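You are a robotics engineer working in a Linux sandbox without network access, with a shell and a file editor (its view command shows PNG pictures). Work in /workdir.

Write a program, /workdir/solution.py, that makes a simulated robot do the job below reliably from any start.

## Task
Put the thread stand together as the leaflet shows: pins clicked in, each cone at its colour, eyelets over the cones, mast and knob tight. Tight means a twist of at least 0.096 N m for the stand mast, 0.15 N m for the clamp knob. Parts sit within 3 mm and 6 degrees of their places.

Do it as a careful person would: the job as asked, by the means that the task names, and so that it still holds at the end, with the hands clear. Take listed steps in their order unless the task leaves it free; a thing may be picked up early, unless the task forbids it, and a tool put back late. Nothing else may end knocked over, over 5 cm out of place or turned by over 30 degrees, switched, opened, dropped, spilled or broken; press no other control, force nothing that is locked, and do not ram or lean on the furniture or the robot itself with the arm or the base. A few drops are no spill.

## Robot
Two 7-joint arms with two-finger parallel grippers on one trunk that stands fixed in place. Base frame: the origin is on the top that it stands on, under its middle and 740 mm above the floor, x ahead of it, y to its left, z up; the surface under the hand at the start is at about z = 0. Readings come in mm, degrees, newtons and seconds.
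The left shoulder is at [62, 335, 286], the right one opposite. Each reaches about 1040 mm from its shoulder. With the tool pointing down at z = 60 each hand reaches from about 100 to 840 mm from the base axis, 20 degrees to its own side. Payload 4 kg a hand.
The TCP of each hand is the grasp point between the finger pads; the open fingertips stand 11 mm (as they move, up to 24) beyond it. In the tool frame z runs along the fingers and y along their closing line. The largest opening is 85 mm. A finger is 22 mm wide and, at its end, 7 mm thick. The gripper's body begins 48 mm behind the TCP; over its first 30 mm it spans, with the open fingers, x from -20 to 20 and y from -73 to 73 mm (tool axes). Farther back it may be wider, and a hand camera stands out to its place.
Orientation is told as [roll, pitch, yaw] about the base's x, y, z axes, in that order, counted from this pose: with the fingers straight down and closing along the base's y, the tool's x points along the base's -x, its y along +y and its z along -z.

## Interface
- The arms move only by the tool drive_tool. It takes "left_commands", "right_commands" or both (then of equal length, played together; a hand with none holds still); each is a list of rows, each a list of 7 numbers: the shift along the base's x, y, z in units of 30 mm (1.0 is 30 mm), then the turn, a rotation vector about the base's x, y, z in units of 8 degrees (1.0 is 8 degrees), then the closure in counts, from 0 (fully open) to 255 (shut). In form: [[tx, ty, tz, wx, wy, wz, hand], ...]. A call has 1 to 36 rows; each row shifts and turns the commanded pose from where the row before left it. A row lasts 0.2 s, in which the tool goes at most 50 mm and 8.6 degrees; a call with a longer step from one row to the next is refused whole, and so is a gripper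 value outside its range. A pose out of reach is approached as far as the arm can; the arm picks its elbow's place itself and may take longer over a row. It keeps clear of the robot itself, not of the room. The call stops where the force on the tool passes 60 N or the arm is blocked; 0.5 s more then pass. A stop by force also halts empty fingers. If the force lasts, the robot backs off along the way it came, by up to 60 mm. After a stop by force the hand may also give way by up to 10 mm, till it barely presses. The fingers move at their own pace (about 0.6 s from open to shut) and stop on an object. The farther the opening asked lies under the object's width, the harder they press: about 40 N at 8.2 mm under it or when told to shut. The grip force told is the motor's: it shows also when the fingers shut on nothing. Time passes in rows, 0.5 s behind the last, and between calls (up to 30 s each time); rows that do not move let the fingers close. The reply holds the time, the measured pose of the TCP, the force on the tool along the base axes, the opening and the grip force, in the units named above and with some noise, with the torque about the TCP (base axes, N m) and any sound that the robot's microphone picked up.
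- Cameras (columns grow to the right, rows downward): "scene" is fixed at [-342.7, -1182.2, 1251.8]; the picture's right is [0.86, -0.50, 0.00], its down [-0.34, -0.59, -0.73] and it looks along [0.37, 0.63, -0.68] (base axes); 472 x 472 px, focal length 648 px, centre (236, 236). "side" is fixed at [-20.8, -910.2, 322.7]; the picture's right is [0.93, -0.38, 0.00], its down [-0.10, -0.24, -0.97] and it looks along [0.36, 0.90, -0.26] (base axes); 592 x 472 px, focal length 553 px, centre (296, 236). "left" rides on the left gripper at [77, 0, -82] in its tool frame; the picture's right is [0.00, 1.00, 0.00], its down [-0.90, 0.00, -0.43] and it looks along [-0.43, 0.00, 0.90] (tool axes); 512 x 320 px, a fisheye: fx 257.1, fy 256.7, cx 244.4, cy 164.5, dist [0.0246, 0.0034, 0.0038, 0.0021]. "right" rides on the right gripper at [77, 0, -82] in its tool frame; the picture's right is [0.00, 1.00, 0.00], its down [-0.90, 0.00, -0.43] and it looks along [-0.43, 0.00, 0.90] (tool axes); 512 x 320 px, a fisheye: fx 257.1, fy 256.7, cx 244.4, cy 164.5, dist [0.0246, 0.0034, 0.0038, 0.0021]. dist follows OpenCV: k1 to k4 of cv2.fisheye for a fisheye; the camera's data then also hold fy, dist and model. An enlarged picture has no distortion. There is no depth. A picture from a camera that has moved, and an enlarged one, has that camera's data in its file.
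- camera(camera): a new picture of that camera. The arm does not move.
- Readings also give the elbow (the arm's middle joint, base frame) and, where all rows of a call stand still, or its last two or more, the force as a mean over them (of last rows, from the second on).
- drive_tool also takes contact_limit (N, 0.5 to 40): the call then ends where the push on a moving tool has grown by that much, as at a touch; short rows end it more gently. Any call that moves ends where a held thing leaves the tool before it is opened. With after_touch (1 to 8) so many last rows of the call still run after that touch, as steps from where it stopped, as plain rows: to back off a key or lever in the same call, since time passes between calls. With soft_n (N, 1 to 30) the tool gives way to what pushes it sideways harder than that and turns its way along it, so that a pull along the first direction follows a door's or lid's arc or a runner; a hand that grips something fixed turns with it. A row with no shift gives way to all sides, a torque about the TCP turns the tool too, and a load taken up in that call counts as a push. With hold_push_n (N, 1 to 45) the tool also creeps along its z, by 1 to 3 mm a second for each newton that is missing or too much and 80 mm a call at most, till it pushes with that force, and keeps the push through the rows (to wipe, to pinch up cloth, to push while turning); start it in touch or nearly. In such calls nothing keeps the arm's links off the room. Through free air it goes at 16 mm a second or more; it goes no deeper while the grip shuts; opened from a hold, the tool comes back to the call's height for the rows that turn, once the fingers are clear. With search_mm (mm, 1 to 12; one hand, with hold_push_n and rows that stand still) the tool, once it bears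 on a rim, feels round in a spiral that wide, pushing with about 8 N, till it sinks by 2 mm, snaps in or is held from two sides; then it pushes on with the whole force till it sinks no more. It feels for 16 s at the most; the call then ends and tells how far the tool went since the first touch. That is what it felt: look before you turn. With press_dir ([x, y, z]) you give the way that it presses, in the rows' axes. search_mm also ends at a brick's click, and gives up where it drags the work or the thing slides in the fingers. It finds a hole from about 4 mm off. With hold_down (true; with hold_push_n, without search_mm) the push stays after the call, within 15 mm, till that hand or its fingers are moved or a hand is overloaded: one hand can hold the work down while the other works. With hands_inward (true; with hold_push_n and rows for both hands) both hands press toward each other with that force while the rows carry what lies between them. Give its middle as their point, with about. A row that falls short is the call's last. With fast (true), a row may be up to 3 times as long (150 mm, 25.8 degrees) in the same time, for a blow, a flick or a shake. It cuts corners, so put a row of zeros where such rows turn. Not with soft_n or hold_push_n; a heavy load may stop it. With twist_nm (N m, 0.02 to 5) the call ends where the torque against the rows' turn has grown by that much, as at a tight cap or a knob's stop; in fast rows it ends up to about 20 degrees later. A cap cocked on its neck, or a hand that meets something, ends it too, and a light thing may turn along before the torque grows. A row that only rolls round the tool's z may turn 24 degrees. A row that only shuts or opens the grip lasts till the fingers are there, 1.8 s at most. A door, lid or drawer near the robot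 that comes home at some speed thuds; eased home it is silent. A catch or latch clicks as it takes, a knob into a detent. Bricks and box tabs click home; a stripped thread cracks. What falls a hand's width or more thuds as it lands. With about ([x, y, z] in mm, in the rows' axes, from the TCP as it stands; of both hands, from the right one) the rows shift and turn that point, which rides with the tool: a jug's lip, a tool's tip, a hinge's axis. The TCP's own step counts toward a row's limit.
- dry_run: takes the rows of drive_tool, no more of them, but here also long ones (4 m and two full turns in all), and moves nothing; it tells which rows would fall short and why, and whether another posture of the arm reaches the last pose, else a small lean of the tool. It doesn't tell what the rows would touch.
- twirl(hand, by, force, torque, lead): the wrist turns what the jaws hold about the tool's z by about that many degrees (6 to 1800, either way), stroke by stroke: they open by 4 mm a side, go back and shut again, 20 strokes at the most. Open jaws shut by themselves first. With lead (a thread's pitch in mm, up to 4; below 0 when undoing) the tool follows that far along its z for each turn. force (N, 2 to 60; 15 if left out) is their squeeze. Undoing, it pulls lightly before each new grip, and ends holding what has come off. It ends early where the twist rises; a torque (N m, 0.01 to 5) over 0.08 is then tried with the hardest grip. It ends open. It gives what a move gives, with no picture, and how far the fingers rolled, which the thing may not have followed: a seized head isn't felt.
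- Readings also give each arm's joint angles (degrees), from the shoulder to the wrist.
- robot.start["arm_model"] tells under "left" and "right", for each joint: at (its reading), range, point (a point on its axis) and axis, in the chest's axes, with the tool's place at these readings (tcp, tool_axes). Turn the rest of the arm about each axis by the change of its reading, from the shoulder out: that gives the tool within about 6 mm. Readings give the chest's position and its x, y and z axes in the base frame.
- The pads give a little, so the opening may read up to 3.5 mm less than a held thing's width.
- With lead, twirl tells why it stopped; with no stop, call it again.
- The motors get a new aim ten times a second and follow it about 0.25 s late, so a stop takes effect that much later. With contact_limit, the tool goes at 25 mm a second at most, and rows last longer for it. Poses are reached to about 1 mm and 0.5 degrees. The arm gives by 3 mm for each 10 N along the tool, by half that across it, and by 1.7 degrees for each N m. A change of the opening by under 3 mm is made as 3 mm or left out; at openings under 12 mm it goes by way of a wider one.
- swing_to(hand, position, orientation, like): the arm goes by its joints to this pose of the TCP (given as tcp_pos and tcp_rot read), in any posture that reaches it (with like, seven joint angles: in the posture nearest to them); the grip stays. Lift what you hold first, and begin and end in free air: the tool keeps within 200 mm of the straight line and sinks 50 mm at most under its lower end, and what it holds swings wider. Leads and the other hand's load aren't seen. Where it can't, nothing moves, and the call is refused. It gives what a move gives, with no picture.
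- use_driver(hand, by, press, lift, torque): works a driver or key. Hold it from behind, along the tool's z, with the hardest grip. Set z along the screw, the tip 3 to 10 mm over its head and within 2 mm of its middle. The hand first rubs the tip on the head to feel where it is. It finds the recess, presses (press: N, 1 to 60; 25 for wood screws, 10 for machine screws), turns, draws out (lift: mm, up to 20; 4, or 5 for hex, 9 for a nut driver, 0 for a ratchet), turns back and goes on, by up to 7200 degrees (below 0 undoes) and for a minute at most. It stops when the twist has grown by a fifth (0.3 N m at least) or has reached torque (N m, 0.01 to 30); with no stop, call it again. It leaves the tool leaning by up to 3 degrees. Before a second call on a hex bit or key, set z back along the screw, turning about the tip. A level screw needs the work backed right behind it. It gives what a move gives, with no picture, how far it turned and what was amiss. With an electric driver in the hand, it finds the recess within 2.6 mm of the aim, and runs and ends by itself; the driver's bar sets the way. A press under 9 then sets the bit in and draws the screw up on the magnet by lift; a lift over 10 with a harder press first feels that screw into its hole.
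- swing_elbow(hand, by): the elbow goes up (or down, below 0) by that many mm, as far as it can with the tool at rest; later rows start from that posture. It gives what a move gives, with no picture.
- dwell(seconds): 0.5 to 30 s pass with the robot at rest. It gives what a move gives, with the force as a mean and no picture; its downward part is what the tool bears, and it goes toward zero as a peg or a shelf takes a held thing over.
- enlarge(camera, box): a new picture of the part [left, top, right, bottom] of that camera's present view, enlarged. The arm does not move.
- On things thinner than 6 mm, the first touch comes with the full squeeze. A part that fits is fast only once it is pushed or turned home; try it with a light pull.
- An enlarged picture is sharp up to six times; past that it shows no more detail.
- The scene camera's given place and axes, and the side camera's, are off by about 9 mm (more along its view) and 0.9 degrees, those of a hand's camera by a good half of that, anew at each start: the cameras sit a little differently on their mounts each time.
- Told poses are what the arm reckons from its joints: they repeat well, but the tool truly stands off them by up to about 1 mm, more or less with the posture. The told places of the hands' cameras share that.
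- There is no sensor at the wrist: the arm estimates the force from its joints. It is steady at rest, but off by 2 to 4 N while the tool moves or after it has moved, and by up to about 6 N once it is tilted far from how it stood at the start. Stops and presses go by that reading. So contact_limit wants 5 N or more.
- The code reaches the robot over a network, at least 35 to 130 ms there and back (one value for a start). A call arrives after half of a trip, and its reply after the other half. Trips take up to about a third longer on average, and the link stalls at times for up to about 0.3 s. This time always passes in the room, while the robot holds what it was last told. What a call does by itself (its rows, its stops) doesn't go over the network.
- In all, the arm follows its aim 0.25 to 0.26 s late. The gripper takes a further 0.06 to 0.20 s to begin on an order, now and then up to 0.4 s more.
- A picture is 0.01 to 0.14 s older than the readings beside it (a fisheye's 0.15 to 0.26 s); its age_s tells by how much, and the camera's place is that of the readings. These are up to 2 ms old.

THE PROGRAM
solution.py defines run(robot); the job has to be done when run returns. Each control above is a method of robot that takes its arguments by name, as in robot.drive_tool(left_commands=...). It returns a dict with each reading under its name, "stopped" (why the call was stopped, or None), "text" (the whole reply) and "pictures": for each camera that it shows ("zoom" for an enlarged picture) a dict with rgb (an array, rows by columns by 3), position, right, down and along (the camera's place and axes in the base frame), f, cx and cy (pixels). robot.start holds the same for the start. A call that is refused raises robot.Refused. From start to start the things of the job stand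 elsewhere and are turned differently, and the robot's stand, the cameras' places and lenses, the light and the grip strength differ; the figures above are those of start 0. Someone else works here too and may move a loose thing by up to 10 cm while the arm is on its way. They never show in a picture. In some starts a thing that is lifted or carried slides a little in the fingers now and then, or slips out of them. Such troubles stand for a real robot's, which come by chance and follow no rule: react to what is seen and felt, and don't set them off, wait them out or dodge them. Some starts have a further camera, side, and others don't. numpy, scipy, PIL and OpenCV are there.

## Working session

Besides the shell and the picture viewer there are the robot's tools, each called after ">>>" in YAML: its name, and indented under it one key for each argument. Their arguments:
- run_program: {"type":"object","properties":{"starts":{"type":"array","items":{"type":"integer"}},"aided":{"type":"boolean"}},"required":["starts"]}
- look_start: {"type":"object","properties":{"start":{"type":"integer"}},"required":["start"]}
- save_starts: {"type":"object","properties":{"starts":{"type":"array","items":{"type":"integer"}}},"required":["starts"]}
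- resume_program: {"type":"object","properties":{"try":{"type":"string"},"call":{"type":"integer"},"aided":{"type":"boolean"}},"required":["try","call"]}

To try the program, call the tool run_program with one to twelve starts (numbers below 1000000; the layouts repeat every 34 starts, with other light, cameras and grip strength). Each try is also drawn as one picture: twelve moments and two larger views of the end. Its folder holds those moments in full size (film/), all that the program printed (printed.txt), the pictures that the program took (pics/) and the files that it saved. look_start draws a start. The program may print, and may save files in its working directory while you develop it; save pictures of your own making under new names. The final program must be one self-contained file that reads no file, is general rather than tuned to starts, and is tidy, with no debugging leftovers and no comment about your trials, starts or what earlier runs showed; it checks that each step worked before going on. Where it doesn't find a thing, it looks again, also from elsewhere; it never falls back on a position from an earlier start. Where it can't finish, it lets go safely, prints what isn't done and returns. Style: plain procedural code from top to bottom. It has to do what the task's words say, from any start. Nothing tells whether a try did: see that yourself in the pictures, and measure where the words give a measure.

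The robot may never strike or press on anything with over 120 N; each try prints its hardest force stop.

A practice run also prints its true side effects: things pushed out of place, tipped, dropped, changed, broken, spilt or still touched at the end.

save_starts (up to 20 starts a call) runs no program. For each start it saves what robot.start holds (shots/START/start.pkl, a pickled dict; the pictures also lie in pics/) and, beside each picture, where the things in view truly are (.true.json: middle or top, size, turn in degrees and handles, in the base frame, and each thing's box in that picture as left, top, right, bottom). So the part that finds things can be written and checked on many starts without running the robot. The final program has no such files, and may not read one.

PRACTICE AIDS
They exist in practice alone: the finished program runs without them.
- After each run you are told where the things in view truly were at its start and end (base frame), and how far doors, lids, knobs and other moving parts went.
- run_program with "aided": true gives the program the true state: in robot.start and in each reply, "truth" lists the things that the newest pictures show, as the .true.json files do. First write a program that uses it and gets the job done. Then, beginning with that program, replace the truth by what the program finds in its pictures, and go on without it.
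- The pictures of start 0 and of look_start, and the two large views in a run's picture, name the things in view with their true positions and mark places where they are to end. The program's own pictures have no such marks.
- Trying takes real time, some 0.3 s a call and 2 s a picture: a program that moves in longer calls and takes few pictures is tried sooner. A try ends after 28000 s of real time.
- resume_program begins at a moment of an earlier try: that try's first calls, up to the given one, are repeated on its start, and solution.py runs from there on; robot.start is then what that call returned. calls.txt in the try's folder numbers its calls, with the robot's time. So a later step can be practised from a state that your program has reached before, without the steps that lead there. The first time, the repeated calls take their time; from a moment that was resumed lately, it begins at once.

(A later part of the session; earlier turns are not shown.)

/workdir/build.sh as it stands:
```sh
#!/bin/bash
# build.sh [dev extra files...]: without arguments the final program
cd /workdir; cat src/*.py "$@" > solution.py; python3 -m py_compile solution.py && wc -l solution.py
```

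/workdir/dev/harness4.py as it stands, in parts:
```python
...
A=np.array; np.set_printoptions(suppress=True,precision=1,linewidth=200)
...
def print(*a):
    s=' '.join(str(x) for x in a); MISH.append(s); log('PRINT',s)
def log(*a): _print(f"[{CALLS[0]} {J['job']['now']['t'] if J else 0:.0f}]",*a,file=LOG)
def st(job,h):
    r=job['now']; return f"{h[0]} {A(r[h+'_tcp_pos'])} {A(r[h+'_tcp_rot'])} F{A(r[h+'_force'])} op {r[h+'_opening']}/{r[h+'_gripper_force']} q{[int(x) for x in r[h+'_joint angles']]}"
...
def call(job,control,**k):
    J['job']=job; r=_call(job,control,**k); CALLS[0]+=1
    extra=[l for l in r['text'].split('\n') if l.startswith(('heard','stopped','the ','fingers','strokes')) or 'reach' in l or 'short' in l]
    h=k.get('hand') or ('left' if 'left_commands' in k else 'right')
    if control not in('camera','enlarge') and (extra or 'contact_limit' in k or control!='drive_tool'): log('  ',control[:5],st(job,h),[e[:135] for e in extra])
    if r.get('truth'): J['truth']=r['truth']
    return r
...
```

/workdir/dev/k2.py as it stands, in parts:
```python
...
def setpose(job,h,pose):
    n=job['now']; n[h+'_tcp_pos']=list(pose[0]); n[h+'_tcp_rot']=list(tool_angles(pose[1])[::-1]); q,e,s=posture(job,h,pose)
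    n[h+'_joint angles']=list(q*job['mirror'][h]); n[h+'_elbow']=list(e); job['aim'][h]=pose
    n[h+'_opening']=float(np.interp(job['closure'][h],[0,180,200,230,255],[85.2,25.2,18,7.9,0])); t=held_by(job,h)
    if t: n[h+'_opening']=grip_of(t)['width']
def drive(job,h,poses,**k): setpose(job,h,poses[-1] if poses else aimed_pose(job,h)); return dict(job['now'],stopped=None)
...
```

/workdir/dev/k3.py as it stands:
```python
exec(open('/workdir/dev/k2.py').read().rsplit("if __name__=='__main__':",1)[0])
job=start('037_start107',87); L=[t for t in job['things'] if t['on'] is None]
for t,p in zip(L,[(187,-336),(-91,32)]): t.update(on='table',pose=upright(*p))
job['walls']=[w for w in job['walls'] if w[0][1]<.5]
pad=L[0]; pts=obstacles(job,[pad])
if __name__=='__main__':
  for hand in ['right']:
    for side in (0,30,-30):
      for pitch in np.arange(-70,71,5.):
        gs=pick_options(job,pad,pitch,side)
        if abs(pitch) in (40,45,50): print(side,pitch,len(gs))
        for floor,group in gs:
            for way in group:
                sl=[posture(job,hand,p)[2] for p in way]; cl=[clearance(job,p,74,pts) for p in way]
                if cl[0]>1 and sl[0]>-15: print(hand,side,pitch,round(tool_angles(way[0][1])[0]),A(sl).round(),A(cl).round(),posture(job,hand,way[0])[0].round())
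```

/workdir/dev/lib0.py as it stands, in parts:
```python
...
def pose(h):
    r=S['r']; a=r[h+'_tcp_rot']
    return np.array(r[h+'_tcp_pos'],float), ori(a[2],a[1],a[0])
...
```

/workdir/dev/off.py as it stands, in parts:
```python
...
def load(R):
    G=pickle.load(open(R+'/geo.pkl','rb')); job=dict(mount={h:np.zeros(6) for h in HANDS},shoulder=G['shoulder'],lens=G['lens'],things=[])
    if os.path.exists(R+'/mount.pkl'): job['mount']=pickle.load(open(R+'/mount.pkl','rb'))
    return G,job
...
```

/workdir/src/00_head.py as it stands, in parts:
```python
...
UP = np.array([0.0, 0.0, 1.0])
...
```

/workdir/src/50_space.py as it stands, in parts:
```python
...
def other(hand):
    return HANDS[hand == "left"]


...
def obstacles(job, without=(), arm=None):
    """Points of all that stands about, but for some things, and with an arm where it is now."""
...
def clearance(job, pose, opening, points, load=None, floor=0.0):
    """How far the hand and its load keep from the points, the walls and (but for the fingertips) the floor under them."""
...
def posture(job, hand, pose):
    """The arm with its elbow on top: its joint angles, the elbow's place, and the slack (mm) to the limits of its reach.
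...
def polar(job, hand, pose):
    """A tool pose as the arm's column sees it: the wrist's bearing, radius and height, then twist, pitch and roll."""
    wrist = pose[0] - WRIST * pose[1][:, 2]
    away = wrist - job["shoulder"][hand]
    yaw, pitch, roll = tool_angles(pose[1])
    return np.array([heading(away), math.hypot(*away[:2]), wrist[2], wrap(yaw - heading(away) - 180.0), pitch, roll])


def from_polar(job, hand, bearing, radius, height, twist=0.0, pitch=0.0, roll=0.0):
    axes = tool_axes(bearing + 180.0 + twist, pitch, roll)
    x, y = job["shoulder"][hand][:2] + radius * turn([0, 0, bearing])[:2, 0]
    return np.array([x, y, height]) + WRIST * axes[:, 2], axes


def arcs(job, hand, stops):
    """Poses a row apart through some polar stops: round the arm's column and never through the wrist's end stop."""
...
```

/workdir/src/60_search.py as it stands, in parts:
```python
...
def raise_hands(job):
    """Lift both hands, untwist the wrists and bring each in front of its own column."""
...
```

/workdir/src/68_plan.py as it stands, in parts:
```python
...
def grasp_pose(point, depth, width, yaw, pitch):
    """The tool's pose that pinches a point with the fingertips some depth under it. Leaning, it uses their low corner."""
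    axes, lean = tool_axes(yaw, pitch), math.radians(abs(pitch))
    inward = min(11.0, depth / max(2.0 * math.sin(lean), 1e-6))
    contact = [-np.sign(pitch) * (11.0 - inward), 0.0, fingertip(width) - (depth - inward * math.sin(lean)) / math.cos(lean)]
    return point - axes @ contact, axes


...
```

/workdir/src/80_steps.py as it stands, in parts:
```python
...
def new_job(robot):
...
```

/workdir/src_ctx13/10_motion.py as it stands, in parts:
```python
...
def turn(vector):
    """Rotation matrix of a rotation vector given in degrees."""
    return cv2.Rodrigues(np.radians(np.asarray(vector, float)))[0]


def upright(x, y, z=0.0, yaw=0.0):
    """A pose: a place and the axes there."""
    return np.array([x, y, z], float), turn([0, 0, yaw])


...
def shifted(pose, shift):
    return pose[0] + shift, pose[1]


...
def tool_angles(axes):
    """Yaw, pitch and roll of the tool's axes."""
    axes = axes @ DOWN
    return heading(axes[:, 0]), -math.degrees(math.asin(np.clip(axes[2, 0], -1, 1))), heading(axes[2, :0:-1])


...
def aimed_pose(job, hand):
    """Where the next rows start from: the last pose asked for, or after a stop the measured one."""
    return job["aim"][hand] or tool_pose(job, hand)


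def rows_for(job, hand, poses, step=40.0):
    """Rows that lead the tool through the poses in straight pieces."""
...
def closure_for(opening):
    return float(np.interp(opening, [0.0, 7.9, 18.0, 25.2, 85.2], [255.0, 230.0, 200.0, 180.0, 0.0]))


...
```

```bash
cd /workdir && cat dev/harness4.py | head -80; python3 - <<'EOF'
import json
for t in json.load(open('/workdir/shots/5/pics/000_scene.true.json')):
    if any(k in json.dumps(t) for k in ('leaf','pad','easel')): print(t)
EOF
```

```text
import sys,pickle,time,traceback
A=np.array; np.set_printoptions(suppress=True,precision=1,linewidth=200)
_run=run; J={}; N=[0]; CALLS=[0]; MISH=[]; _print=print
def print(*a):
    s=' '.join(str(x) for x in a); MISH.append(s); log('PRINT',s)
def log(*a): _print(f"[{CALLS[0]} {J['job']['now']['t'] if J else 0:.0f}]",*a,file=LOG)
def st(job,h):
    r=job['now']; return f"{h[0]} {A(r[h+'_tcp_pos'])} {A(r[h+'_tcp_rot'])} F{A(r[h+'_force'])} op {r[h+'_opening']}/{r[h+'_gripper_force']} q{[int(x) for x in r[h+'_joint angles']]}"
_call=call
def call(job,control,**k):
    J['job']=job; r=_call(job,control,**k); CALLS[0]+=1
    extra=[l for l in r['text'].split('\n') if l.startswith(('heard','stopped','the ','fingers','strokes')) or 'reach' in l or 'short' in l]
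    h=k.get('hand') or ('left' if 'left_commands' in k else 'right')
    if control not in('camera','enlarge') and (extra or 'contact_limit' in k or control!='drive_tool'): log('  ',control[:5],st(job,h),[e[:135] for e in extra])
    if r.get('truth'): J['truth']=r['truth']
    return r
def dump(job,pic,shape,pose,tag,screens=()):
    cam=camera_of(pic,job['mount'][pic['hand']]); e=visible_edges(pic,cam,shape,pose,screens); im=pic['rgb'].copy()
    for u,v in project(cam,out_of(pose,e[:,:3])): cv2.circle(im,(int(round(u*8)),int(round(v*8))),7,(0,255,0),-1,cv2.LINE_AA,3)
    cv2.imwrite(f'o{CALLS[0]:03d}_{tag}.jpg',im[...,::-1],[1,80])
def kind_of(shape): return next((k for k,s in SHAPES.items() if s is shape),'ring').split()[-1]
def slim(p): return {k:v for k,v in p.items() if k!='slopes'}
def tilt(p): return math.degrees(math.acos(np.clip(p[1][2,2],-1,1)))
_fit=fit_on_table
def fit_on_table(job,pictures,shape,pose,width,screens=()):
    p2,s=_fit(job,pictures,shape,pose,width,screens)
    if len(pictures)==1 and not J.get('quiet'):
        log('fit',kind_of(shape),p2[0],f'{heading(p2[1][:,0]):.1f} d',p2[0]-pose[0],f'share {s:.2f}'); dump(job,pictures[0],shape,p2,kind_of(shape),screens)
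    return p2,s
_free=fit_freely
def fit_freely(job,pictures,shape,pose,width,screens=()):
    q=J.get('quiet'); J['quiet']=True; p2,s=_free(job,pictures,shape,pose,width,screens); J['quiet']=q
    if not q:
        log('free',kind_of(shape),p2[0],f'{heading(p2[1][:,0]):.1f} tilt {tilt(p2):.1f} d',p2[0]-pose[0],f'share {s:.2f}'); dump(job,pictures[0],shape,p2,'free',screens)
        pickle.dump(dict(P=[slim(p) for p in pictures],mount=job['mount'],kind=next(k for k,v in SHAPES.items() if v is shape),pose=pose,screens=screens),open(f'free{CALLS[0]:03d}.pkl','wb'))
    return p2,s
_spot=spot
def spot(job,view,kind,taken,fallen=False):
    J['quiet']=True; t0=time.process_time(); p,s=_spot(job,view,kind,taken,fallen); J['quiet']=False
    log('SPOTF' if fallen else 'spot',kind,None if p is None else (p[0],round(heading(p[1][:,0])),round(tilt(p))),f'{s:.2f} cpu {time.process_time()-t0:.0f}')
    if fallen and p is not None and len(view['pictures'])<4: dump(job,view['pictures'][0],SHAPES[kind],p,'spot')
    return p,s
_view=table_view
def table_view(job,pictures,low,high,known=None):
    pickle.dump(dict(P=[slim(p) for p in pictures],mount=job['mount'],low=low,high=high,known=None,things=job['things'],shoulder=job['shoulder'],edges=job['edges']),open(f'view{CALLS[0]:03d}.pkl','wb')); return _view(job,pictures,low,high,known)
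_mount=fit_mount
def fit_mount(job,hand,pictures,base):
    J['quiet']=True; r=_mount(job,hand,pictures,base); J['quiet']=False; log('mount',hand,len(pictures),job['mount'][hand],r[0][0],f'{r[1]:.2f}'); return r
TN={'pad':'felt pad','insert':'cone insert','bar':'guide bar','cone':'thread cone','pin':'spool pin','mast':'mast','knob':'knob'}
_held=fit_held
def fit_held(job,pic,kind,grip,swing):
    g,s=_held(job,pic,kind,grip,swing); P=joined(pic['tool'],g); dump(job,pic,SHAPES[kind],P,'held')
    pickle.dump(dict(pic=slim(pic),mount=job['mount'],kind=kind,grip=grip),open(f'held{CALLS[0]:03d}.pkl','wb'))
    c=out_of(P,A([0,-25.75,5]) if kind=='bar' else A([0,0,SHAPES[kind]['blocks'][0,5]/2])); tr=''
    T=[t for t in J.get('truth',[]) if TN[kind.split()[-1]] in t['name']]
    if T:
        t=min(T,key=lambda t:np.linalg.norm(t['centre']-c)); tr=f"true off {(t['centre']-c)@pic['tool'][1]} tilt {t['tilt']}"
    log('held',kind,g[0],'d',g[0]-grip[0],f'tilt {tilt(P):.1f} share {s:.2f}',tr); return g,s
def stilt(tool,g): return math.degrees(math.asin((tool[1]@g[1])[:,2]@unit(np.cross(tool[1][:,1],UP))))
_hpad=fit_held_pad
def fit_held_pad(job,pic,grip):
    g,s=_hpad(job,pic,grip); P=joined(pic['tool'],g); dump(job,pic,SHAPES['pad'],(P[0],P[1]*[1,(pic['opening']+.3)/58,1]),'held')
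    pickle.dump(dict(pic=slim(pic),mount=job['mount'],kind='pad',grip=grip),open(f'held{CALLS[0]:03d}.pkl','wb'))
    c=out_of(P,4.5*UP); tr=''; T=[t for t in J.get('truth',[]) if 'felt' in t['name']]; J['share']=s
    if T:
        t=min(T,key=lambda t:np.linalg.norm(t['centre']-c)); tr=f"true off {(t['centre']-c)@pic['tool'][1]} tilt {t['tilt']}"
    log('held pad',g[0],'d',g[0]-grip[0],f"tilt {stilt(pic['tool'],g):.1f} share {s:.2f} op {pic['opening']}",tr); return g,s
_pick=pick
def pick(job,hand,thing,poses):
    log('PICK',thing['kind'],hand,thing['pose'][0],'yaw,pitch',A(tool_angles(poses[0][1])[:2])); _pick(job,hand,thing,poses); log('  picked',st(job,hand))
_plan=plan
def plan(job,thing,seat,limit=np.inf):
    t0=time.process_time(); r=_plan(job,thing,seat,limit)
    if limit>0: log('plan',thing['kind'],'table' if seat is None else 'seat',f'{r[0]:.1f}',r[1],f'cpu {time.process_time()-t0:.0f}')
    return r
_bring=bring_over
def bring_over(job,hand,thing,seat):
    r=_bring(job,hand,thing,seat); log('  over',r[0]); return r
```

```bash
cd /workdir && sed -n 80,140p dev/harness4.py; python3 - <<'EOF'
import json
d=json.load(open('/workdir/shots/5/pics/000_scene.true.json'))
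print(type(d)); s=json.dumps(d); 
for t in (d if isinstance(d,list) else d.get('things',d.values())): print(str(t)[:230])
EOF
```

```text
    r=_bring(job,hand,thing,seat); log('  over',r[0]); return r
_put=put_down
def put_down(job,hand):
    log('PUT DOWN',hand); _put(job,hand)
_again=find_again
def find_again(job,thing):
    log('FIND AGAIN',thing['kind']); _again(job,thing); log('  found',thing['kind'],thing['on'],thing['pose'][0],round(tilt(thing['pose'])))
_bar=measure_bar
def measure_bar(job,hand,bar):
    a=_bar(job,hand,bar); T={t['name']:t for t in J.get('truth',[])}
    log('BAR askew',round(a,2),[(n,t.get('turn'),t.get('tilt')) for n,t in T.items() if 'guide' in n or 'base' in n]); return a
_attempt=attempt
def attempt(job,name,action,arguments,tries=8):
    log('=====',name); pickle.dump(dict({k:v for k,v in job.items() if k!='robot'},now={k:v for k,v in job['now'].items() if k not in('pictures','truth')},step=name),open(f'job{CALLS[0]:03d}.pkl','wb')); return _attempt(job,name,action,arguments,tries)
def run(robot):
    global LOG
    LOG=open('log.txt','w',buffering=1); t0=time.time()
    try: (dev_run if 'dev_run' in globals() else _run)(robot)
    except Exception: log(traceback.format_exc()); MISH.append(traceback.format_exc()[-300:])
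    _print('; '.join(MISH)[:500],f'real {time.time()-t0:.0f}')
_tp=thread_pad
def thread_pad(job,hand,pad,entry):
    m=pad.get('misses',0); y=pad['pose'][0][1]
    try: _tp(job,hand,pad,entry); log('PADTRY',hand,m,f"y {y:.1f} ok share {J['share']:.2f}",st(job,hand)[:60])
    except Mishap as e: log('PADTRY',hand,m,f'y {y:.1f} MISS',e); raise
_ease=ease_grip
def ease_grip(job,hand):
    c=CALLS[0]; r=_ease(job,hand); log('  ease',CALLS[0]-c,job['now'][hand+'_opening'],job['now'][hand+'_gripper_force']); return r
_shove=shove
def shove(job,thing):
    log('SHOVE',thing['kind'],thing['pose'][0]); _shove(job,thing); log('  SHOVED',thing['pose'][0])
_way=make_way
def make_way(job,thing):
    log('MAKE WAY',thing['kind'],thing['pose'][0]); _way(job,thing)
<class 'dict'>
{'name': 'stand base', 'centre': [383.0, 5.0, 17.0], 'size': [330.0, 116.0, 34.0], 'yaw': -179.0, 'tilt': 0, 'foot_top_z': [0.0, 34.0], 'box': [211, 201, 279, 281]}
{'name': 'felt pad', 'centre': [-91.0, 32.0, 5.0], 'size': [58.0, 58.0, 9.0], 'yaw': 95.0, 'tilt': 0, 'foot_top_z': [0.0, 9.0], 'box': [268, 357, 294, 379]}
{'name': 'cone insert', 'centre': [501.0, 120.0, 22.0], 'size': [34.0, 34.0, 44.0], 'yaw': 148.0, 'tilt': 0, 'foot_top_z': [0.0, 44.0], 'box': [190, 208, 202, 226]}
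{'name': 'thread cone', 'centre': [839.0, -94.0, 54.0], 'size': [56.0, 56.0, 108.0], 'yaw': 162.0, 'tilt': 0, 'foot_top_z': [0.0, 108.0], 'box': [232, 126, 248, 160]}
{'name': 'felt pad', 'centre': [187.0, -336.0, 5.0], 'size': [58.0, 58.0, 9.0], 'yaw': 149.0, 'tilt': 0, 'foot_top_z': [0.0, 9.0], 'box': [372, 258, 389, 274]}
{'name': 'cone insert', 'centre': [759.0, 14.0, 22.0], 'size': [34.0, 34.0, 44.0], 'yaw': -119.0, 'tilt': 0, 'foot_top_z': [0.0, 44.0], 'box': [209, 159, 216, 175]}
{'name': 'thread cone', 'centre': [632.0, -133.0, 54.0], 'size': [56.0, 56.0, 108.0], 'yaw': -170.0, 'tilt': 0, 'foot_top_z': [0.0, 108.0], 'box': [259, 156, 276, 192]}
{'name': 'felt pad', 'centre': [250.0, 149.0, 5.0], 'size': [58.0, 58.0, 9.0], 'yaw': 118.0, 'tilt': 0, 'foot_top_z': [0.0, 9.0], 'box': [191, 269, 213, 286]}
{'name': 'cone insert', 'centre': [473.0, 185.0, 22.0], 'size': [34.0, 34.0, 44.0], 'yaw': -3.0, 'tilt': 0, 'foot_top_z': [0.0, 44.0], 'box': [170, 217, 182, 234]}
{'name': 'thread cone', 'centre': [652.0, 15.0, 54.0], 'size': [56.0, 56.0, 108.0], 'yaw': -66.0, 'tilt': 0, 'foot_top_z': [0.0, 108.0], 'box': [212, 158, 229, 194]}
{'name': 'felt pad', 'centre': [158.0, 247.0, 5.0], 'size': [58.0, 58.0, 9.0], 'yaw': -150.0, 'tilt': 0, 'foot_top_z': [0.0, 9.0], 'box': [159, 298, 182, 317]}
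{'name': 'cone insert', 'centre': [722.0, 222.0, 22.0], 'size': [34.0, 34.0, 44.0], 'yaw': 127.0, 'tilt': 0, 'foot_top_z': [0.0, 44.0], 'box': [147, 172, 158, 189]}
{'name': 'thread cone', 'centre': [720.0, -96.0, 54.0], 'size': [56.0, 56.0, 108.0], 'yaw': -69.0, 'tilt': 0, 'foot_top_z': [0.0, 108.0], 'box': [241, 143, 258, 178]}
{'name': 'guide bar', 'centre': [450.0, -114.0, 5.0], 'size': [260.0, 78.0, 10.0], 'yaw': -180.0, 'tilt': 0, 'foot_top_z': [0.0, 10.0], 'box': [254, 195, 290, 249]}
{'name': 'spool pin', 'centre': [240.0, -145.0, 56.0], 'size': [8.0, 8.0, 100.0], 'yaw': -90.0, 'tilt': 0, 'foot_top_z': [6.0, 106.0], 'box': [309, 234, 314, 258]}
{'name': 'spool pin', 'centre': [195.0, -145.0, 56.0], 'size': [8.0, 8.0, 100.0], 'yaw': -90.0, 'tilt': 0, 'foot_top_z': [6.0, 106.0], 'box': [314, 244, 319, 268]}
```

```bash
cd /workdir && cat > dev/x15.py <<'EOF'

def dev_run(robot):
    job=new_job(robot); raise_hands(job)
    def dry(hand,poses,tag):
        rows=np.array(rows_for(job,hand,poses))
        rows=[[*part[:,:6].sum(axis=0).tolist(),job['closure'][hand]] for part in np.array_split(rows,min(len(rows),36))]
        r=call(job,'dry_run',**{hand+'_commands':rows}); log('DRY',tag,len(rows),r['text'][:420].replace('\n',' | '))
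    pad=np.array([187.,-336,6.5])
    job['closure']['left']=closure_for(74); job['closure']['right']=closure_for(74)
    drive(job,'left',arcs(job,'left',[polar(job,'left',aimed_pose(job,'left')),A([-70.,400,680,0,0,0])]))
    log(st(job,'left'),st(job,'right'))
    for yaw,pitch in ((60,0),(75,0),(90,0),(75,5),(135,0),(150,0)):
        g=grasp_pose(pad,5.0,43.,yaw,pitch)
        dry('left',[shifted(g,A([0,200,190.])),shifted(g,A([0,0,190.])),g],f'left {yaw} {pitch}')
    drive(job,'left',arcs(job,'left',[polar(job,'left',aimed_pose(job,'left')),A([0.,300,780,0,0,0])]))
    for yaw,pitch in ((-90,-45),(-90,-50),(-75,-50),(-105,-45),(-120,-45),(-90,-40)):
        g=grasp_pose(pad,5.0,43.,yaw,pitch); up=shifted(g,-150*g[1][:,2])
        a,b=polar(job,'right',aimed_pose(job,'right')),polar(job,'right',up)
        dry('right',arcs(job,'right',[a,np.r_[b[0],300,600,b[3:]],b])+[g],f'right {yaw} {pitch}')
EOF
./build.sh dev/harness4.py dev/x15.py
```

```text
2281 solution.py
```

>>> run_program:
  starts: [5]
  aided: true

```text
start 5: the program ran to its end; ended at 23 s after 22 calls; force stops 0; side effects: none; picture: runs/048_start5/film.png
truly, at the start (base frame, mm): stand base middle [383.0, 5.0, 17.0], turned -179.0 degrees; felt pad middle [-91.0, 32.0, 5.0], turned 95.0 degrees; cone insert middle [501.0, 120.0, 22.0], turned 148.0 degrees; thread cone middle [839.0, -94.0, 54.0], turned 162.0 degrees; felt pad middle [187.0, -336.0, 5.0], turned 149.0 degrees; cone insert middle [759.0, 14.0, 22.0], turned -119.0 degrees; thread cone middle [632.0, -133.0, 54.0], turned -170.0 degrees; felt pad middle [250.0, 149.0, 5.0], turned 118.0 degrees; cone insert middle [473.0, 185.0, 22.0], turned -3.0 degrees; thread cone middle [652.0, 15.0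, 54.0], turned -66.0 degrees; felt pad middle [158.0, 247.0, 5.0], turned -150.0 degrees; cone insert middle [722.0, 222.0, 22.0], turned 127.0 degrees; thread cone middle [720.0, -96.0, 54.0], turned -69.0 degrees; guide bar middle [450.0, -114.0, 5.0], turned -180.0 degrees; spool pin middle [240.0, -145.0, 56.0], turned -90.0 degrees; spool pin middle [195.0, -145.0, 56.0], turned -90.0 degrees
truly, at the end (base frame, mm): stand base middle [383.0, 5.0, 17.0], turned -179.0 degrees; felt pad middle [-91.0, 32.0, 5.0], turned 95.0 degrees; cone insert middle [501.0, 120.0, 22.0], turned 148.0 degrees; thread cone middle [839.0, -94.0, 54.0], turned 162.0 degrees; felt pad middle [187.0, -336.0, 5.0], turned 149.0 degrees; cone insert middle [759.0, 14.0, 22.0], turned -119.0 degrees; thread cone middle [632.0, -133.0, 54.0], turned -170.0 degrees; felt pad middle [250.0, 149.0, 5.0], turned 118.0 degrees; cone insert middle [473.0, 185.0, 22.0], turned -3.0 degrees; thread cone middle [652.0, 15.0, 54.0], turned -66.0 degrees; felt pad middle [158.0, 247.0, 5.0], turned -150.0 degrees; cone insert middle [722.0, 222.0, 22.0], turned 127.0 degrees; thread cone middle [720.0, -96.0, 54.0], turned -69.0 degrees; guide bar middle [450.0, -114.0, 5.0], turned -180.0 degrees; spool pin middle [240.0, -145.0, 56.0], turned -90.0 degrees; spool pin middle [195.0, -145.0, 56.0], turned -90.0 degrees
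 real 14
```

```bash
cd /workdir && cut -c1-480 runs/048_start5/log.txt | grep -v "dry_r"
```

```text
[9 18] l [196.4 -46.2 370.3] [ -0.1  -0.1 109.9] F[-1.8  0.5  2.7] op 74.4/0.1 q[56, 12, -17, 80, 3, 87, -3] r [ 359.9 -330.3  470.9] [   0.     0.1 -179.9] F[ 0.3  2.6 -2.5] op 85.2/0.1 q[-20, 0, -20, 76, 0, 103, 0]
[10 18] DRY left 60 0 17 every row is in reach
[11 18] DRY left 75 0 15 left hand would fall short: row 10 (row 10: the arm would meet the other arm; short by 29.0 mm and 0.0 degrees; no clear posture reaches the last pose from here; it does with the tool turned by [-14.0, 4.0, 0.0] degrees about the base axes)
[12 18] DRY left 90 0 15 left hand would fall short: row 9, 10 (row 9: the arm would meet the other arm; short by 5.0 mm and 0.0 degrees; no clear posture reaches the last pose from here; it does with the tool turned by [-11.0, 11.0, 0.0] degrees about the base axes)
[13 18] DRY left 75 5 15 every row is in reach
[14 18] DRY left 135 0 15 every row is in reach
[15 18] DRY left 150 0 16 every row is in reach
[17 23] DRY right -90 -45 29 every row is in reach
[18 23] DRY right -90 -50 30 every row is in reach
[19 23] DRY right -75 -50 32 right hand would fall short: row 31, 32 (row 31: the arm would meet the robot's body; short by 12.0 mm and 0.0 degrees; no clear posture reaches the last pose from here; it does with the tool turned by [-2.0, 9.0, -11.0] degrees about the base axes)
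[20 23] DRY right -105 -45 27 every row is in reach
[21 23] DRY right -120 -45 26 every row is in reach
[22 23] DRY right -90 -40 27 right hand would fall short: row 27 (row 27: the arm would meet the robot's body; short by 9.0 mm and 0.0 degrees; no clear posture reaches the last pose from here; it does with the tool turned by [0.0, 11.0, -10.0] degrees about the base axes)
```

```bash
cd /workdir && grep -nE "=====|spot pad|SPOTF|FIND|found|PRINT|PICK pad|plan pad" runs/037_start107/log.txt | cut -c1-150 | sed -n 1,70p
```

```text
1:[8 15] ===== the first look
47:[87 120] spot pad (array([250.5, 148.8,   0. ]), 0, 0) 0.95 cpu 0
48:[87 120] spot pad (array([159. , 246.3,   0. ]), 0, 0) 0.92 cpu 0
49:[87 120] spot pad (array([ 187.4, -336.5,    0. ]), 0, 0) 0.44 cpu 0
50:[87 120] spot pad (array([ 187.4, -336.5,    0. ]), 0, 0) 0.44 cpu 0
56:[87 120] ===== the pin at the red mark
93:[379 553] PRINT the pin at the red mark: the pin does not go on
108:[400 584] ===== the pin at the green mark
128:[421 612] PRINT the pin at the green mark: the right hand has no clear way
137:[429 612] PRINT the pin at the green mark: the right hand has no clear way
146:[437 612] PRINT the pin at the green mark: the right hand has no clear way
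155:[445 612] PRINT the pin at the green mark: the right hand has no clear way
164:[453 612] PRINT the pin at the green mark: the right hand has no clear way
173:[461 612] PRINT the pin at the green mark: the right hand has no clear way
182:[469 612] PRINT the pin at the green mark: the right hand has no clear way
191:[477 612] PRINT the pin at the green mark: the right hand has no clear way
192:[477 612] ===== clearing the hands
195:[481 650] ===== clearing the hands
203:[492 678] PRINT not done: the pin at the green mark, the pin at the yellow mark, the pin at the blue mark, the pad at the red mark, the pad at the
```

```bash
cd /workdir && sed -n 56,128p runs/037_start107/log.txt | cut -c1-210 | grep -v "drive l\|drive r" | head -50; sed -n 66,92p runs/037_start107/log.txt | cut -c1-170 | head -12; ls runs | grep -E "start(5|39|73|107|141)$"
```

```text
[87 120] ===== the pin at the red mark
[87 120] plan pin seat 5.8 right cpu 0
[87 120] plan pin seat 9.1 right cpu 0
[87 120] plan pin seat 26.8 left cpu 0
[87 120] plan pin seat 51.6 left cpu 1
[87 120] PICK pin right [ 239.9 -145.7    6. ] yaw,pitch [180.  -0.]
[88 120]    dry_r r [ 349.7 -329.7  470.8] [  0.   -0.1 180. ] F[ 0.  -2.2  0.9] op 85.2/0.2 q[-8, -1, -8, 78, 0, 103, 0] ['every row is in reach']
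[90 124] fit pin [ 239.3 -145.7    6. ] 179.9 d [-0.6  0.   0. ] share 0.84
[95 135] fit pin [ 239.3 -145.5    6. ] 179.9 d [0.  0.2 0. ] share 0.76
[102 146] held pin [ 0.3 -0.3 87.8] d [ 0.1 -0.3 -0.2] tilt 0.4 share 0.91 true off [ 0.9 -0.8  0.1] tilt 0
[102 146]   picked r [ 239.2 -146.   188.9] [  0.1   0.  180. ] F[-0.2 -0.1  0. ] op 7.9/41.8 q[11, 4, -35, 127, 3, 48, -49]
[103 146]    dry_r r [ 239.2 -146.   188.9] [  0.1   0.  180. ] F[-0.2 -0.1  0. ] op 7.9/41.8 q[11, 4, -35, 127, 3, 48, -49] ['every row is in reach']
[105 153] fit base [382.9  18.    0. ] -178.7 d [ 0.  -0.8  0. ] share 1.00
[106 153] held pin [ 0.2 -0.1 87.5] d [-0.1  0.2 -0.3] tilt 0.1 share 1.00 true off [ 1.3 -0.9 -0.3] tilt 0
[108 157] fit ring [502.3  20.9  19.7] 0.0 d [-0.5  0.1  0. ] share 1.00
[109 158]   over [502.3  20.9  19.7]
[379 553] PRINT the pin at the red mark: the pin does not go on
[381 554]    dry_r r [501.   24.3 131.9] [   1.8   -1.  -149.2] F[ 0.6 -0.9 -0.6] op 7.9/41.8 q[27, 47, -24, 72, 21, 66, -23] ['every row is in reach']
[383 557] fit base [382.7  17.9  -0.3] -178.7 d [-0.1 -0.   0. ] share 1.00
[384 557] held pin [ 1.2  0.  96.7] d [1.  0.1 9.2] tilt 0.9 share 0.96 true off [ 1.6 -1.3 -1.1] tilt 1
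[386 561] fit ring [502.8  20.7  19.8] 0.0 d [0.  0.1 0. ] share 0.97
[387 562]   over [502.8  20.7  19.8]
[400 584] ===== the pin at the green mark
[400 584] plan pin seat 8.8 right cpu 0
[400 584] plan pin seat 26.7 left cpu 0
[400 584] plan pin seat 50.2 left cpu 1
[400 584] PICK pin right [ 194.9 -145.6    6. ] yaw,pitch [180.  -0.]
[401 584]    dry_r r [504.5  21.  164.7] [  -0.5   -1.4 -148.8] F[-0.5 -1.9 -1. ] op 23.6/0.2 q[25, 45, -25, 69, 17, 70, -19] ['every row is in reach']
[403 592] fit pin [ 194.7 -145.7    6. ] 179.9 d [-0.2 -0.   0. ] share 0.81
[406 599] fit pin [ 194.1 -145.5    6. ] 179.9 d [-0.5  0.1  0. ] share 0.79
[413 612] held pin [ 0.6 -0.2 87.3] d [ 0.6 -0.2 -0.4] tilt 0.3 share 0.94 true off [ 0.2 -0.   0.1] tilt 0
[413 612]   picked r [ 194.5 -146.3  189.4] [   0.    -0.1 -179.9] F[-0.5 -1.4  1.6] op 7.9/41.3 q[25, 0, -27, 131, 0, 48, -52]
[414 612]    dry_r r [ 194.5 -146.3  189.4] [   0.    -0.1 -179.9] F[-0.5 -1.4  1.6] op 7.9/41.3 q[25, 0, -27, 131, 0, 48, -52] ['right hand would fall short: row 5, 6, 7, 8 (row 5: the arm would meet the other
[415 612]    dry_r r [ 194.5 -146.3  189.4] [   0.    -0.1 -179.9] F[-0.5 -1.4  1.6] op 7.9/41.3 q[25, 0, -27, 131, 0, 48, -52] ['right hand would fall short: row 6, 7, 8, 9 (row 6: the arm would meet the other
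[416 612]    dry_r r [ 194.5 -146.3  189.4] [   0.    -0.1 -179.9] F[-0.5 -1.4  1.6] op 7.9/41.3 q[25, 0, -27, 131, 0, 48, -52] ['right hand would fall short: row 12, 13, 14 (row 12: the arm would meet the othe
[417 612]    dry_r r [ 194.5 -146.3  189.4] [   0.    -0.1 -179.9] F[-0.5 -1.4  1.6] op 7.9/41.3 q[25, 0, -27, 131, 0, 48, -52] ['right hand would fall short: row 5, 6, 7 (row 5: the arm would meet the other ar
[418 612]    dry_r r [ 194.5 -146.3  189.4] [   0.    -0.1 -179.9] F[-0.5 -1.4  1.6] op 7.9/41.3 q[25, 0, -27, 131, 0, 48, -52] ['right hand would fall short: row 6, 7, 8, 9 (row 6: the arm would meet the other
[419 612]    dry_r r [ 194.5 -146.3  189.4] [   0.    -0.1 -179.9] F[-0.5 -1.4  1.6] op 7.9/41.3 q[25, 0, -27, 131, 0, 48, -52] ['right hand would fall short: row 13, 14, 15 (row 13: the arm would meet the othe
[420 612]    dry_r r [ 194.5 -146.3  189.4] [   0.    -0.1 -179.9] F[-0.5 -1.4  1.6] op 7.9/41.3 q[25, 0, -27, 131, 0, 48, -52] ['right hand would fall short: row 6, 7, 8 (row 6: the arm would meet the other ar
[421 612]    dry_r r [ 194.5 -146.3  189.4] [   0.    -0.1 -179.9] F[-0.5 -1.4  1.6] op 7.9/41.3 q[25, 0, -27, 131, 0, 48, -52] ['right hand would fall short: row 8, 9, 10, 11 (row 8: the arm would meet the oth
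[421 612] PRINT the pin at the green mark: the right hand has no clear way
[96 138]    drive r [ 239.3 -144.9   94.2] [ -0.1   0.  179.9] F[-0.1 -1.1  0.7] op 27.6/0.0 q[22, 19, -28, 137, 20, 26, -68] []
[102 146] held pin [ 0.3 -0.3 87.8] d [ 0.1 -0.3 -0.2] tilt 0.4 share 0.91 true off [ 0.9 -0.8  0.1] tilt 0
[102 146]   picked r [ 239.2 -146.   188.9] [  0.1   0.  180. ] F[-0.2 -0.1  0. ] op 7.9/41.8 q[11, 4, -35, 127, 3, 48, -49]
[103 146]    dry_r r [ 239.2 -146.   188.9] [  0.1   0.  180. ] F[-0.2 -0.1  0. ] op 7.9/41.8 q[11, 4, -35, 127, 3, 48, -49] ['every row is in reach']
[105 153] fit base [382.9  18.    0. ] -178.7 d [ 0.  -0.8  0. ] share 1.00
[106 153] held pin [ 0.2 -0.1 87.5] d [-0.1  0.2 -0.3] tilt 0.1 share 1.00 true off [ 1.3 -0.9 -0.3] tilt 0
[108 157] fit ring [502.3  20.9  19.7] 0.0 d [-0.5  0.1  0. ] share 1.00
[109 158]   over [502.3  20.9  19.7]
[116 169]    drive r [503.5  21.  106.2] [  -0.1   -0.7 -148.6] F[ 0.  -2.5  0.4] op 7.6/41.8 q[22, 49, -30, 74, 25, 62, -24] ['stopped in row 9 (right hand): the force o
[121 176]    drive r [505.5  22.5 109.8] [   0.    -0.8 -148.6] F[-1.2 -3.   0.8] op 7.6/41.3 q[23, 49, -30, 73, 25, 63, -24] ['stopped in row 5 (right hand): the force o
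[124 181]    drive r [501.5  20.6 107.2] [   0.1   -0.4 -148.6] F[ 1.3 -0.7 -0.1] op 7.9/41.2 q[22, 49, -29, 75, 25, 62, -24] ['stopped in row 8 (right hand): the force o
[132 193]    drive r [505.1  20.6 106.4] [  -0.4   -0.7 -148.6] F[ 1.  -0.3  0.6] op 7.9/42.2 q[22, 49, -29, 74, 24, 62, -23] ['stopped in row 8 (right hand): the force o
019_start5
026_start5
037_start107
046_start5
048_start5
```

```bash
cd /workdir && ls runs/046_start5 | head; grep -nE "=====|spot pad|SPOTF|FIND|found|PRINT|PICK pad|plan pad" runs/046_start5/log.txt | cut -c1-150 | sed -n 1,60p; cat dev/p2.py | head -30
```

```text
pics
exec(open('/workdir/dev/off.py').read())
def jobat(R,c):
    R=f'/workdir/runs/{R}/'; f=max(glob.glob(R+'job*.pkl'),key=lambda f:int(f.split('job')[-1][:-4]) if int(f.split('job')[-1][:-4])<=c else 0)
    job=pickle.load(open(f,'rb')); job['shunned']={h:[] for h in HANDS}; job['blocked']=[]; return job
def lie(kind,x,y,yaw,floor=0,tilt=90): return joined(upright(x,y,0,yaw),stance(SHAPES[kind],tilt,floor)[0])
def tryit(job,thing,seat,tag):
    t0=time.time(); a=plan(job,thing,seat); b=plan(job,thing,None); msg=f"{tag}: seat {a[0]:.0f} table {b[0]:.0f} ({time.time()-t0:.0f}s)"
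    if not a[1] and not b[1]:
        without=[thing]+[job['base']]*bool(solid_of(job,thing)[:,2].min()>12); points=obstacles(job,without); t0=time.time()
        for k,(way,length) in enumerate(shoves(job,thing,points)):
            o=shove_options(thing,way,length); r=[easiest(job,h,o,0.0,points,BASE_TOP) for h in HANDS]
            if any(x[0] for x in r):
                p=min(r,key=lambda e:e[1]); was=thing['pose']; thing['pose']=shifted(was,length*way)
                msg+=f" shove#{k} {heading(way):.0f} {length:.0f} cost {p[1]:.0f} pitch {tool_angles(p[0][0][1])[1]:.0f} -> seat {plan(job,thing,seat)[0]:.0f} table {plan(job,thing,None)[0]:.0f}"; thing['pose']=was; break
        else: msg+=' NO SHOVE'
        msg+=f' ({time.time()-t0:.0f}s)'
    print(msg,flush=True)
if __name__=='__main__':
    job=jobat('038_start113',620); t=[t for t in job['things'] if t['kind']=='insert' and t['on']!='stand'][0]; tryit(job,t,A([120,0,29.]),'insert')
    job=jobat('038_start113',1400); m=job['things'][-1]; m.update(on='table',pose=(A([526.4,-410.6,7.7]),turn([0,0,180])@turn([0,90,0]))); tryit(job,m,A([0,56,20.]),'mast')
    p=plan(job,m,None); m['pose']=joined(p[3][0],held_as(m,p[2][0])); print(m['pose'][0],m['pose'][1][:,2]); tryit(job,m,A([0,56,20.]),'mast2')
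    job=jobat('038_start112',1600); m=job['things'][-1]; m.update(on='table',pose=lie('mast',527,-379,90)); tryit(job,m,A([0,56,20.]),'mast3')
    job=jobat('038_start112',90); pin=[t for t in job['things'] if t['kind']=='pin'][1]; rack=job['things'][2]['pose']; base=job['base']['pose']; leaf=job['things'][1]['pose']
    for tag,fr,x,y,yaw in [('rack',rack,50,24.5,0),('rack',rack,100,-24.5,0),('rack',rack,170,24.5,0),('rack',rack,170,-24.5,0),('base',base,0,76.5,0),('base',base,0,-48.5,0),('base end',base,169.5,14,90),('leaf',leaf,0,-3,0)]:
        pin.update(on='table',pose=joined(fr,lie('pin',x,y,yaw))); tryit(job,pin,A([-120,0,5.]),f'pin {tag} {x} {y}')grep: runs/046_start5/log.txt: No such file or directory
```

```bash
cd /workdir && cat > dev/k5.py <<'EOF'
exec(open('/workdir/dev/k3.py').read().rsplit("if __name__=='__main__':",1)[0])
import heapq
def way_out(job, hand, pose, opening, points, load):
    steps = [(shift, np.eye(3)) for shift in 8.0 * np.vstack([np.eye(3), -np.eye(3)[:2]])]
    moves=np.vstack([np.eye(6),-np.eye(6)[[0,1,3,4,5]]]).astype(int)
    tightest=min(0.0,posture(job,hand,pose)[2])-4.0
    queue, seen = [(-clearance(job,pose,opening,points,load), (0,)*6, [pose])], set()
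    while queue and len(seen) < 6000:
        gap, cell, poses = heapq.heappop(queue)
        if -gap>30: print('seen',len(seen)); return poses
        for near in set(map(tuple, cell+moves)) - seen:
            seen.add(near)
            step=(pose[0]+8.0*A(near[:3]), turn([0,0,8.0*near[5]])@turn([2.0*near[3],2.0*near[4],0])@pose[1])
            gap=clearance(job,step,opening,points,load) if posture(job,hand,step)[2]>tightest else 0
            if gap>2: heapq.heappush(queue,(-gap,near,poses+[step]))
    print('none',len(seen))
for t in job['things']:
    if t['kind']=='pin': t.update(on='stand',pose=upright(-120,0,5))
setpose(job,'right',from_polar(job,'right',0,290,780)); 
job['closure']['left']=closure_for(74); setpose(job,'left',from_polar(job,'left',-30,400,700))
pts=obstacles(job,arm='right')
for h,yaw,pitch,back in (('left',60,0,70),('left',75,5,70),('left',135,0,0),('left',150,0,0),('right',-90,-45,0),('right',-105,-45,0)):
    if h=='right': setpose(job,'left',from_polar(job,'left',0,290,780)); pts=obstacles(job,arm='left')
    g=grasp_pose(A([187.,-336,6.5]),5.,43.,yaw,pitch); p=shifted(g,(32 if back else 14)*UP-back*g[1][:,2]); t0=time.time()
    pp=obstacles(job,[pad],arm=other(h))
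    w=way_out(job,h,p,74,pp,None)
    print(h,yaw,pitch,round(time.time()-t0,1))
    if w:
        print([round(clearance(job,q,74,pp)) for q in w]); print([round(posture(job,h,q)[2]) for q in w]); print(w[-1][0],A(tool_angles(w[-1][1])))
EOF
time python3 dev/k5.py 2>&1 | head -60
```

```text
seen 1278
left 60 0 0.9
[8, 12, 12, 10, 10, 10, 10, 11, 12, 12, 11, 11, 13, 13, 13, 13, 13, 12, 14, 14, 12, 12, 13, 11, 11, 11, 13, 14, 16, 15, 16, 16, 16, 17, 18, 18, 21, 22, 22, 22, 23, 24, 22, 23, 25, 27, 27, 27, 27, 26, 27, 28, 31]
[21, 28, 18, 8, 9, 7, 5, -3, 7, 5, 2, 3, 0, -2, -4, 6, 4, 1, -1, -3, 6, 4, 1, 10, 3, 6, 5, 8, 5, 3, 0, -2, 2, -1, -3, 1, -2, -4, 0, -2, 0, -3, 6, -1, -2, 8, 17, 27, 24, 34, 31, 31, 28]
[ 219.   -352.    277.73] [ 59.07  10.07 -10.57]
seen 723
left 75 5 0.5
[2, 3, 8, 8, 8, 9, 9, 10, 10, 10, 12, 11, 10, 11, 11, 10, 10, 12, 14, 13, 13, 12, 12, 12, 13, 14, 13, 13, 13, 14, 12, 13, 13, 14, 13, 15, 14, 13, 14, 15, 16, 14, 14, 14, 14, 15, 19, 20, 21, 24, 27, 29, 30]
[51, 44, 42, 32, 22, 12, 11, 9, 17, 19, 14, 12, 7, 5, 3, 11, 3, 9, 1, -1, -3, 5, 3, 1, -2, -4, 4, 2, -1, -3, 5, 13, 11, 8, 5, 2, -1, 7, 4, 0, -3, 5, 2, -2, 7, 14, 22, 30, 39, 47, 54, 63, 59]
[ 180.99 -320.58  310.34] [50.29 22.89 -2.91]
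none 6008
left 135 0 4.4
none 6000
left 150 0 4.5
none 6004
right -90 -45 6.0
none 6001
right -105 -45 6.0
real	0m23.026s
user	0m22.485s
sys	0m0.631s
```

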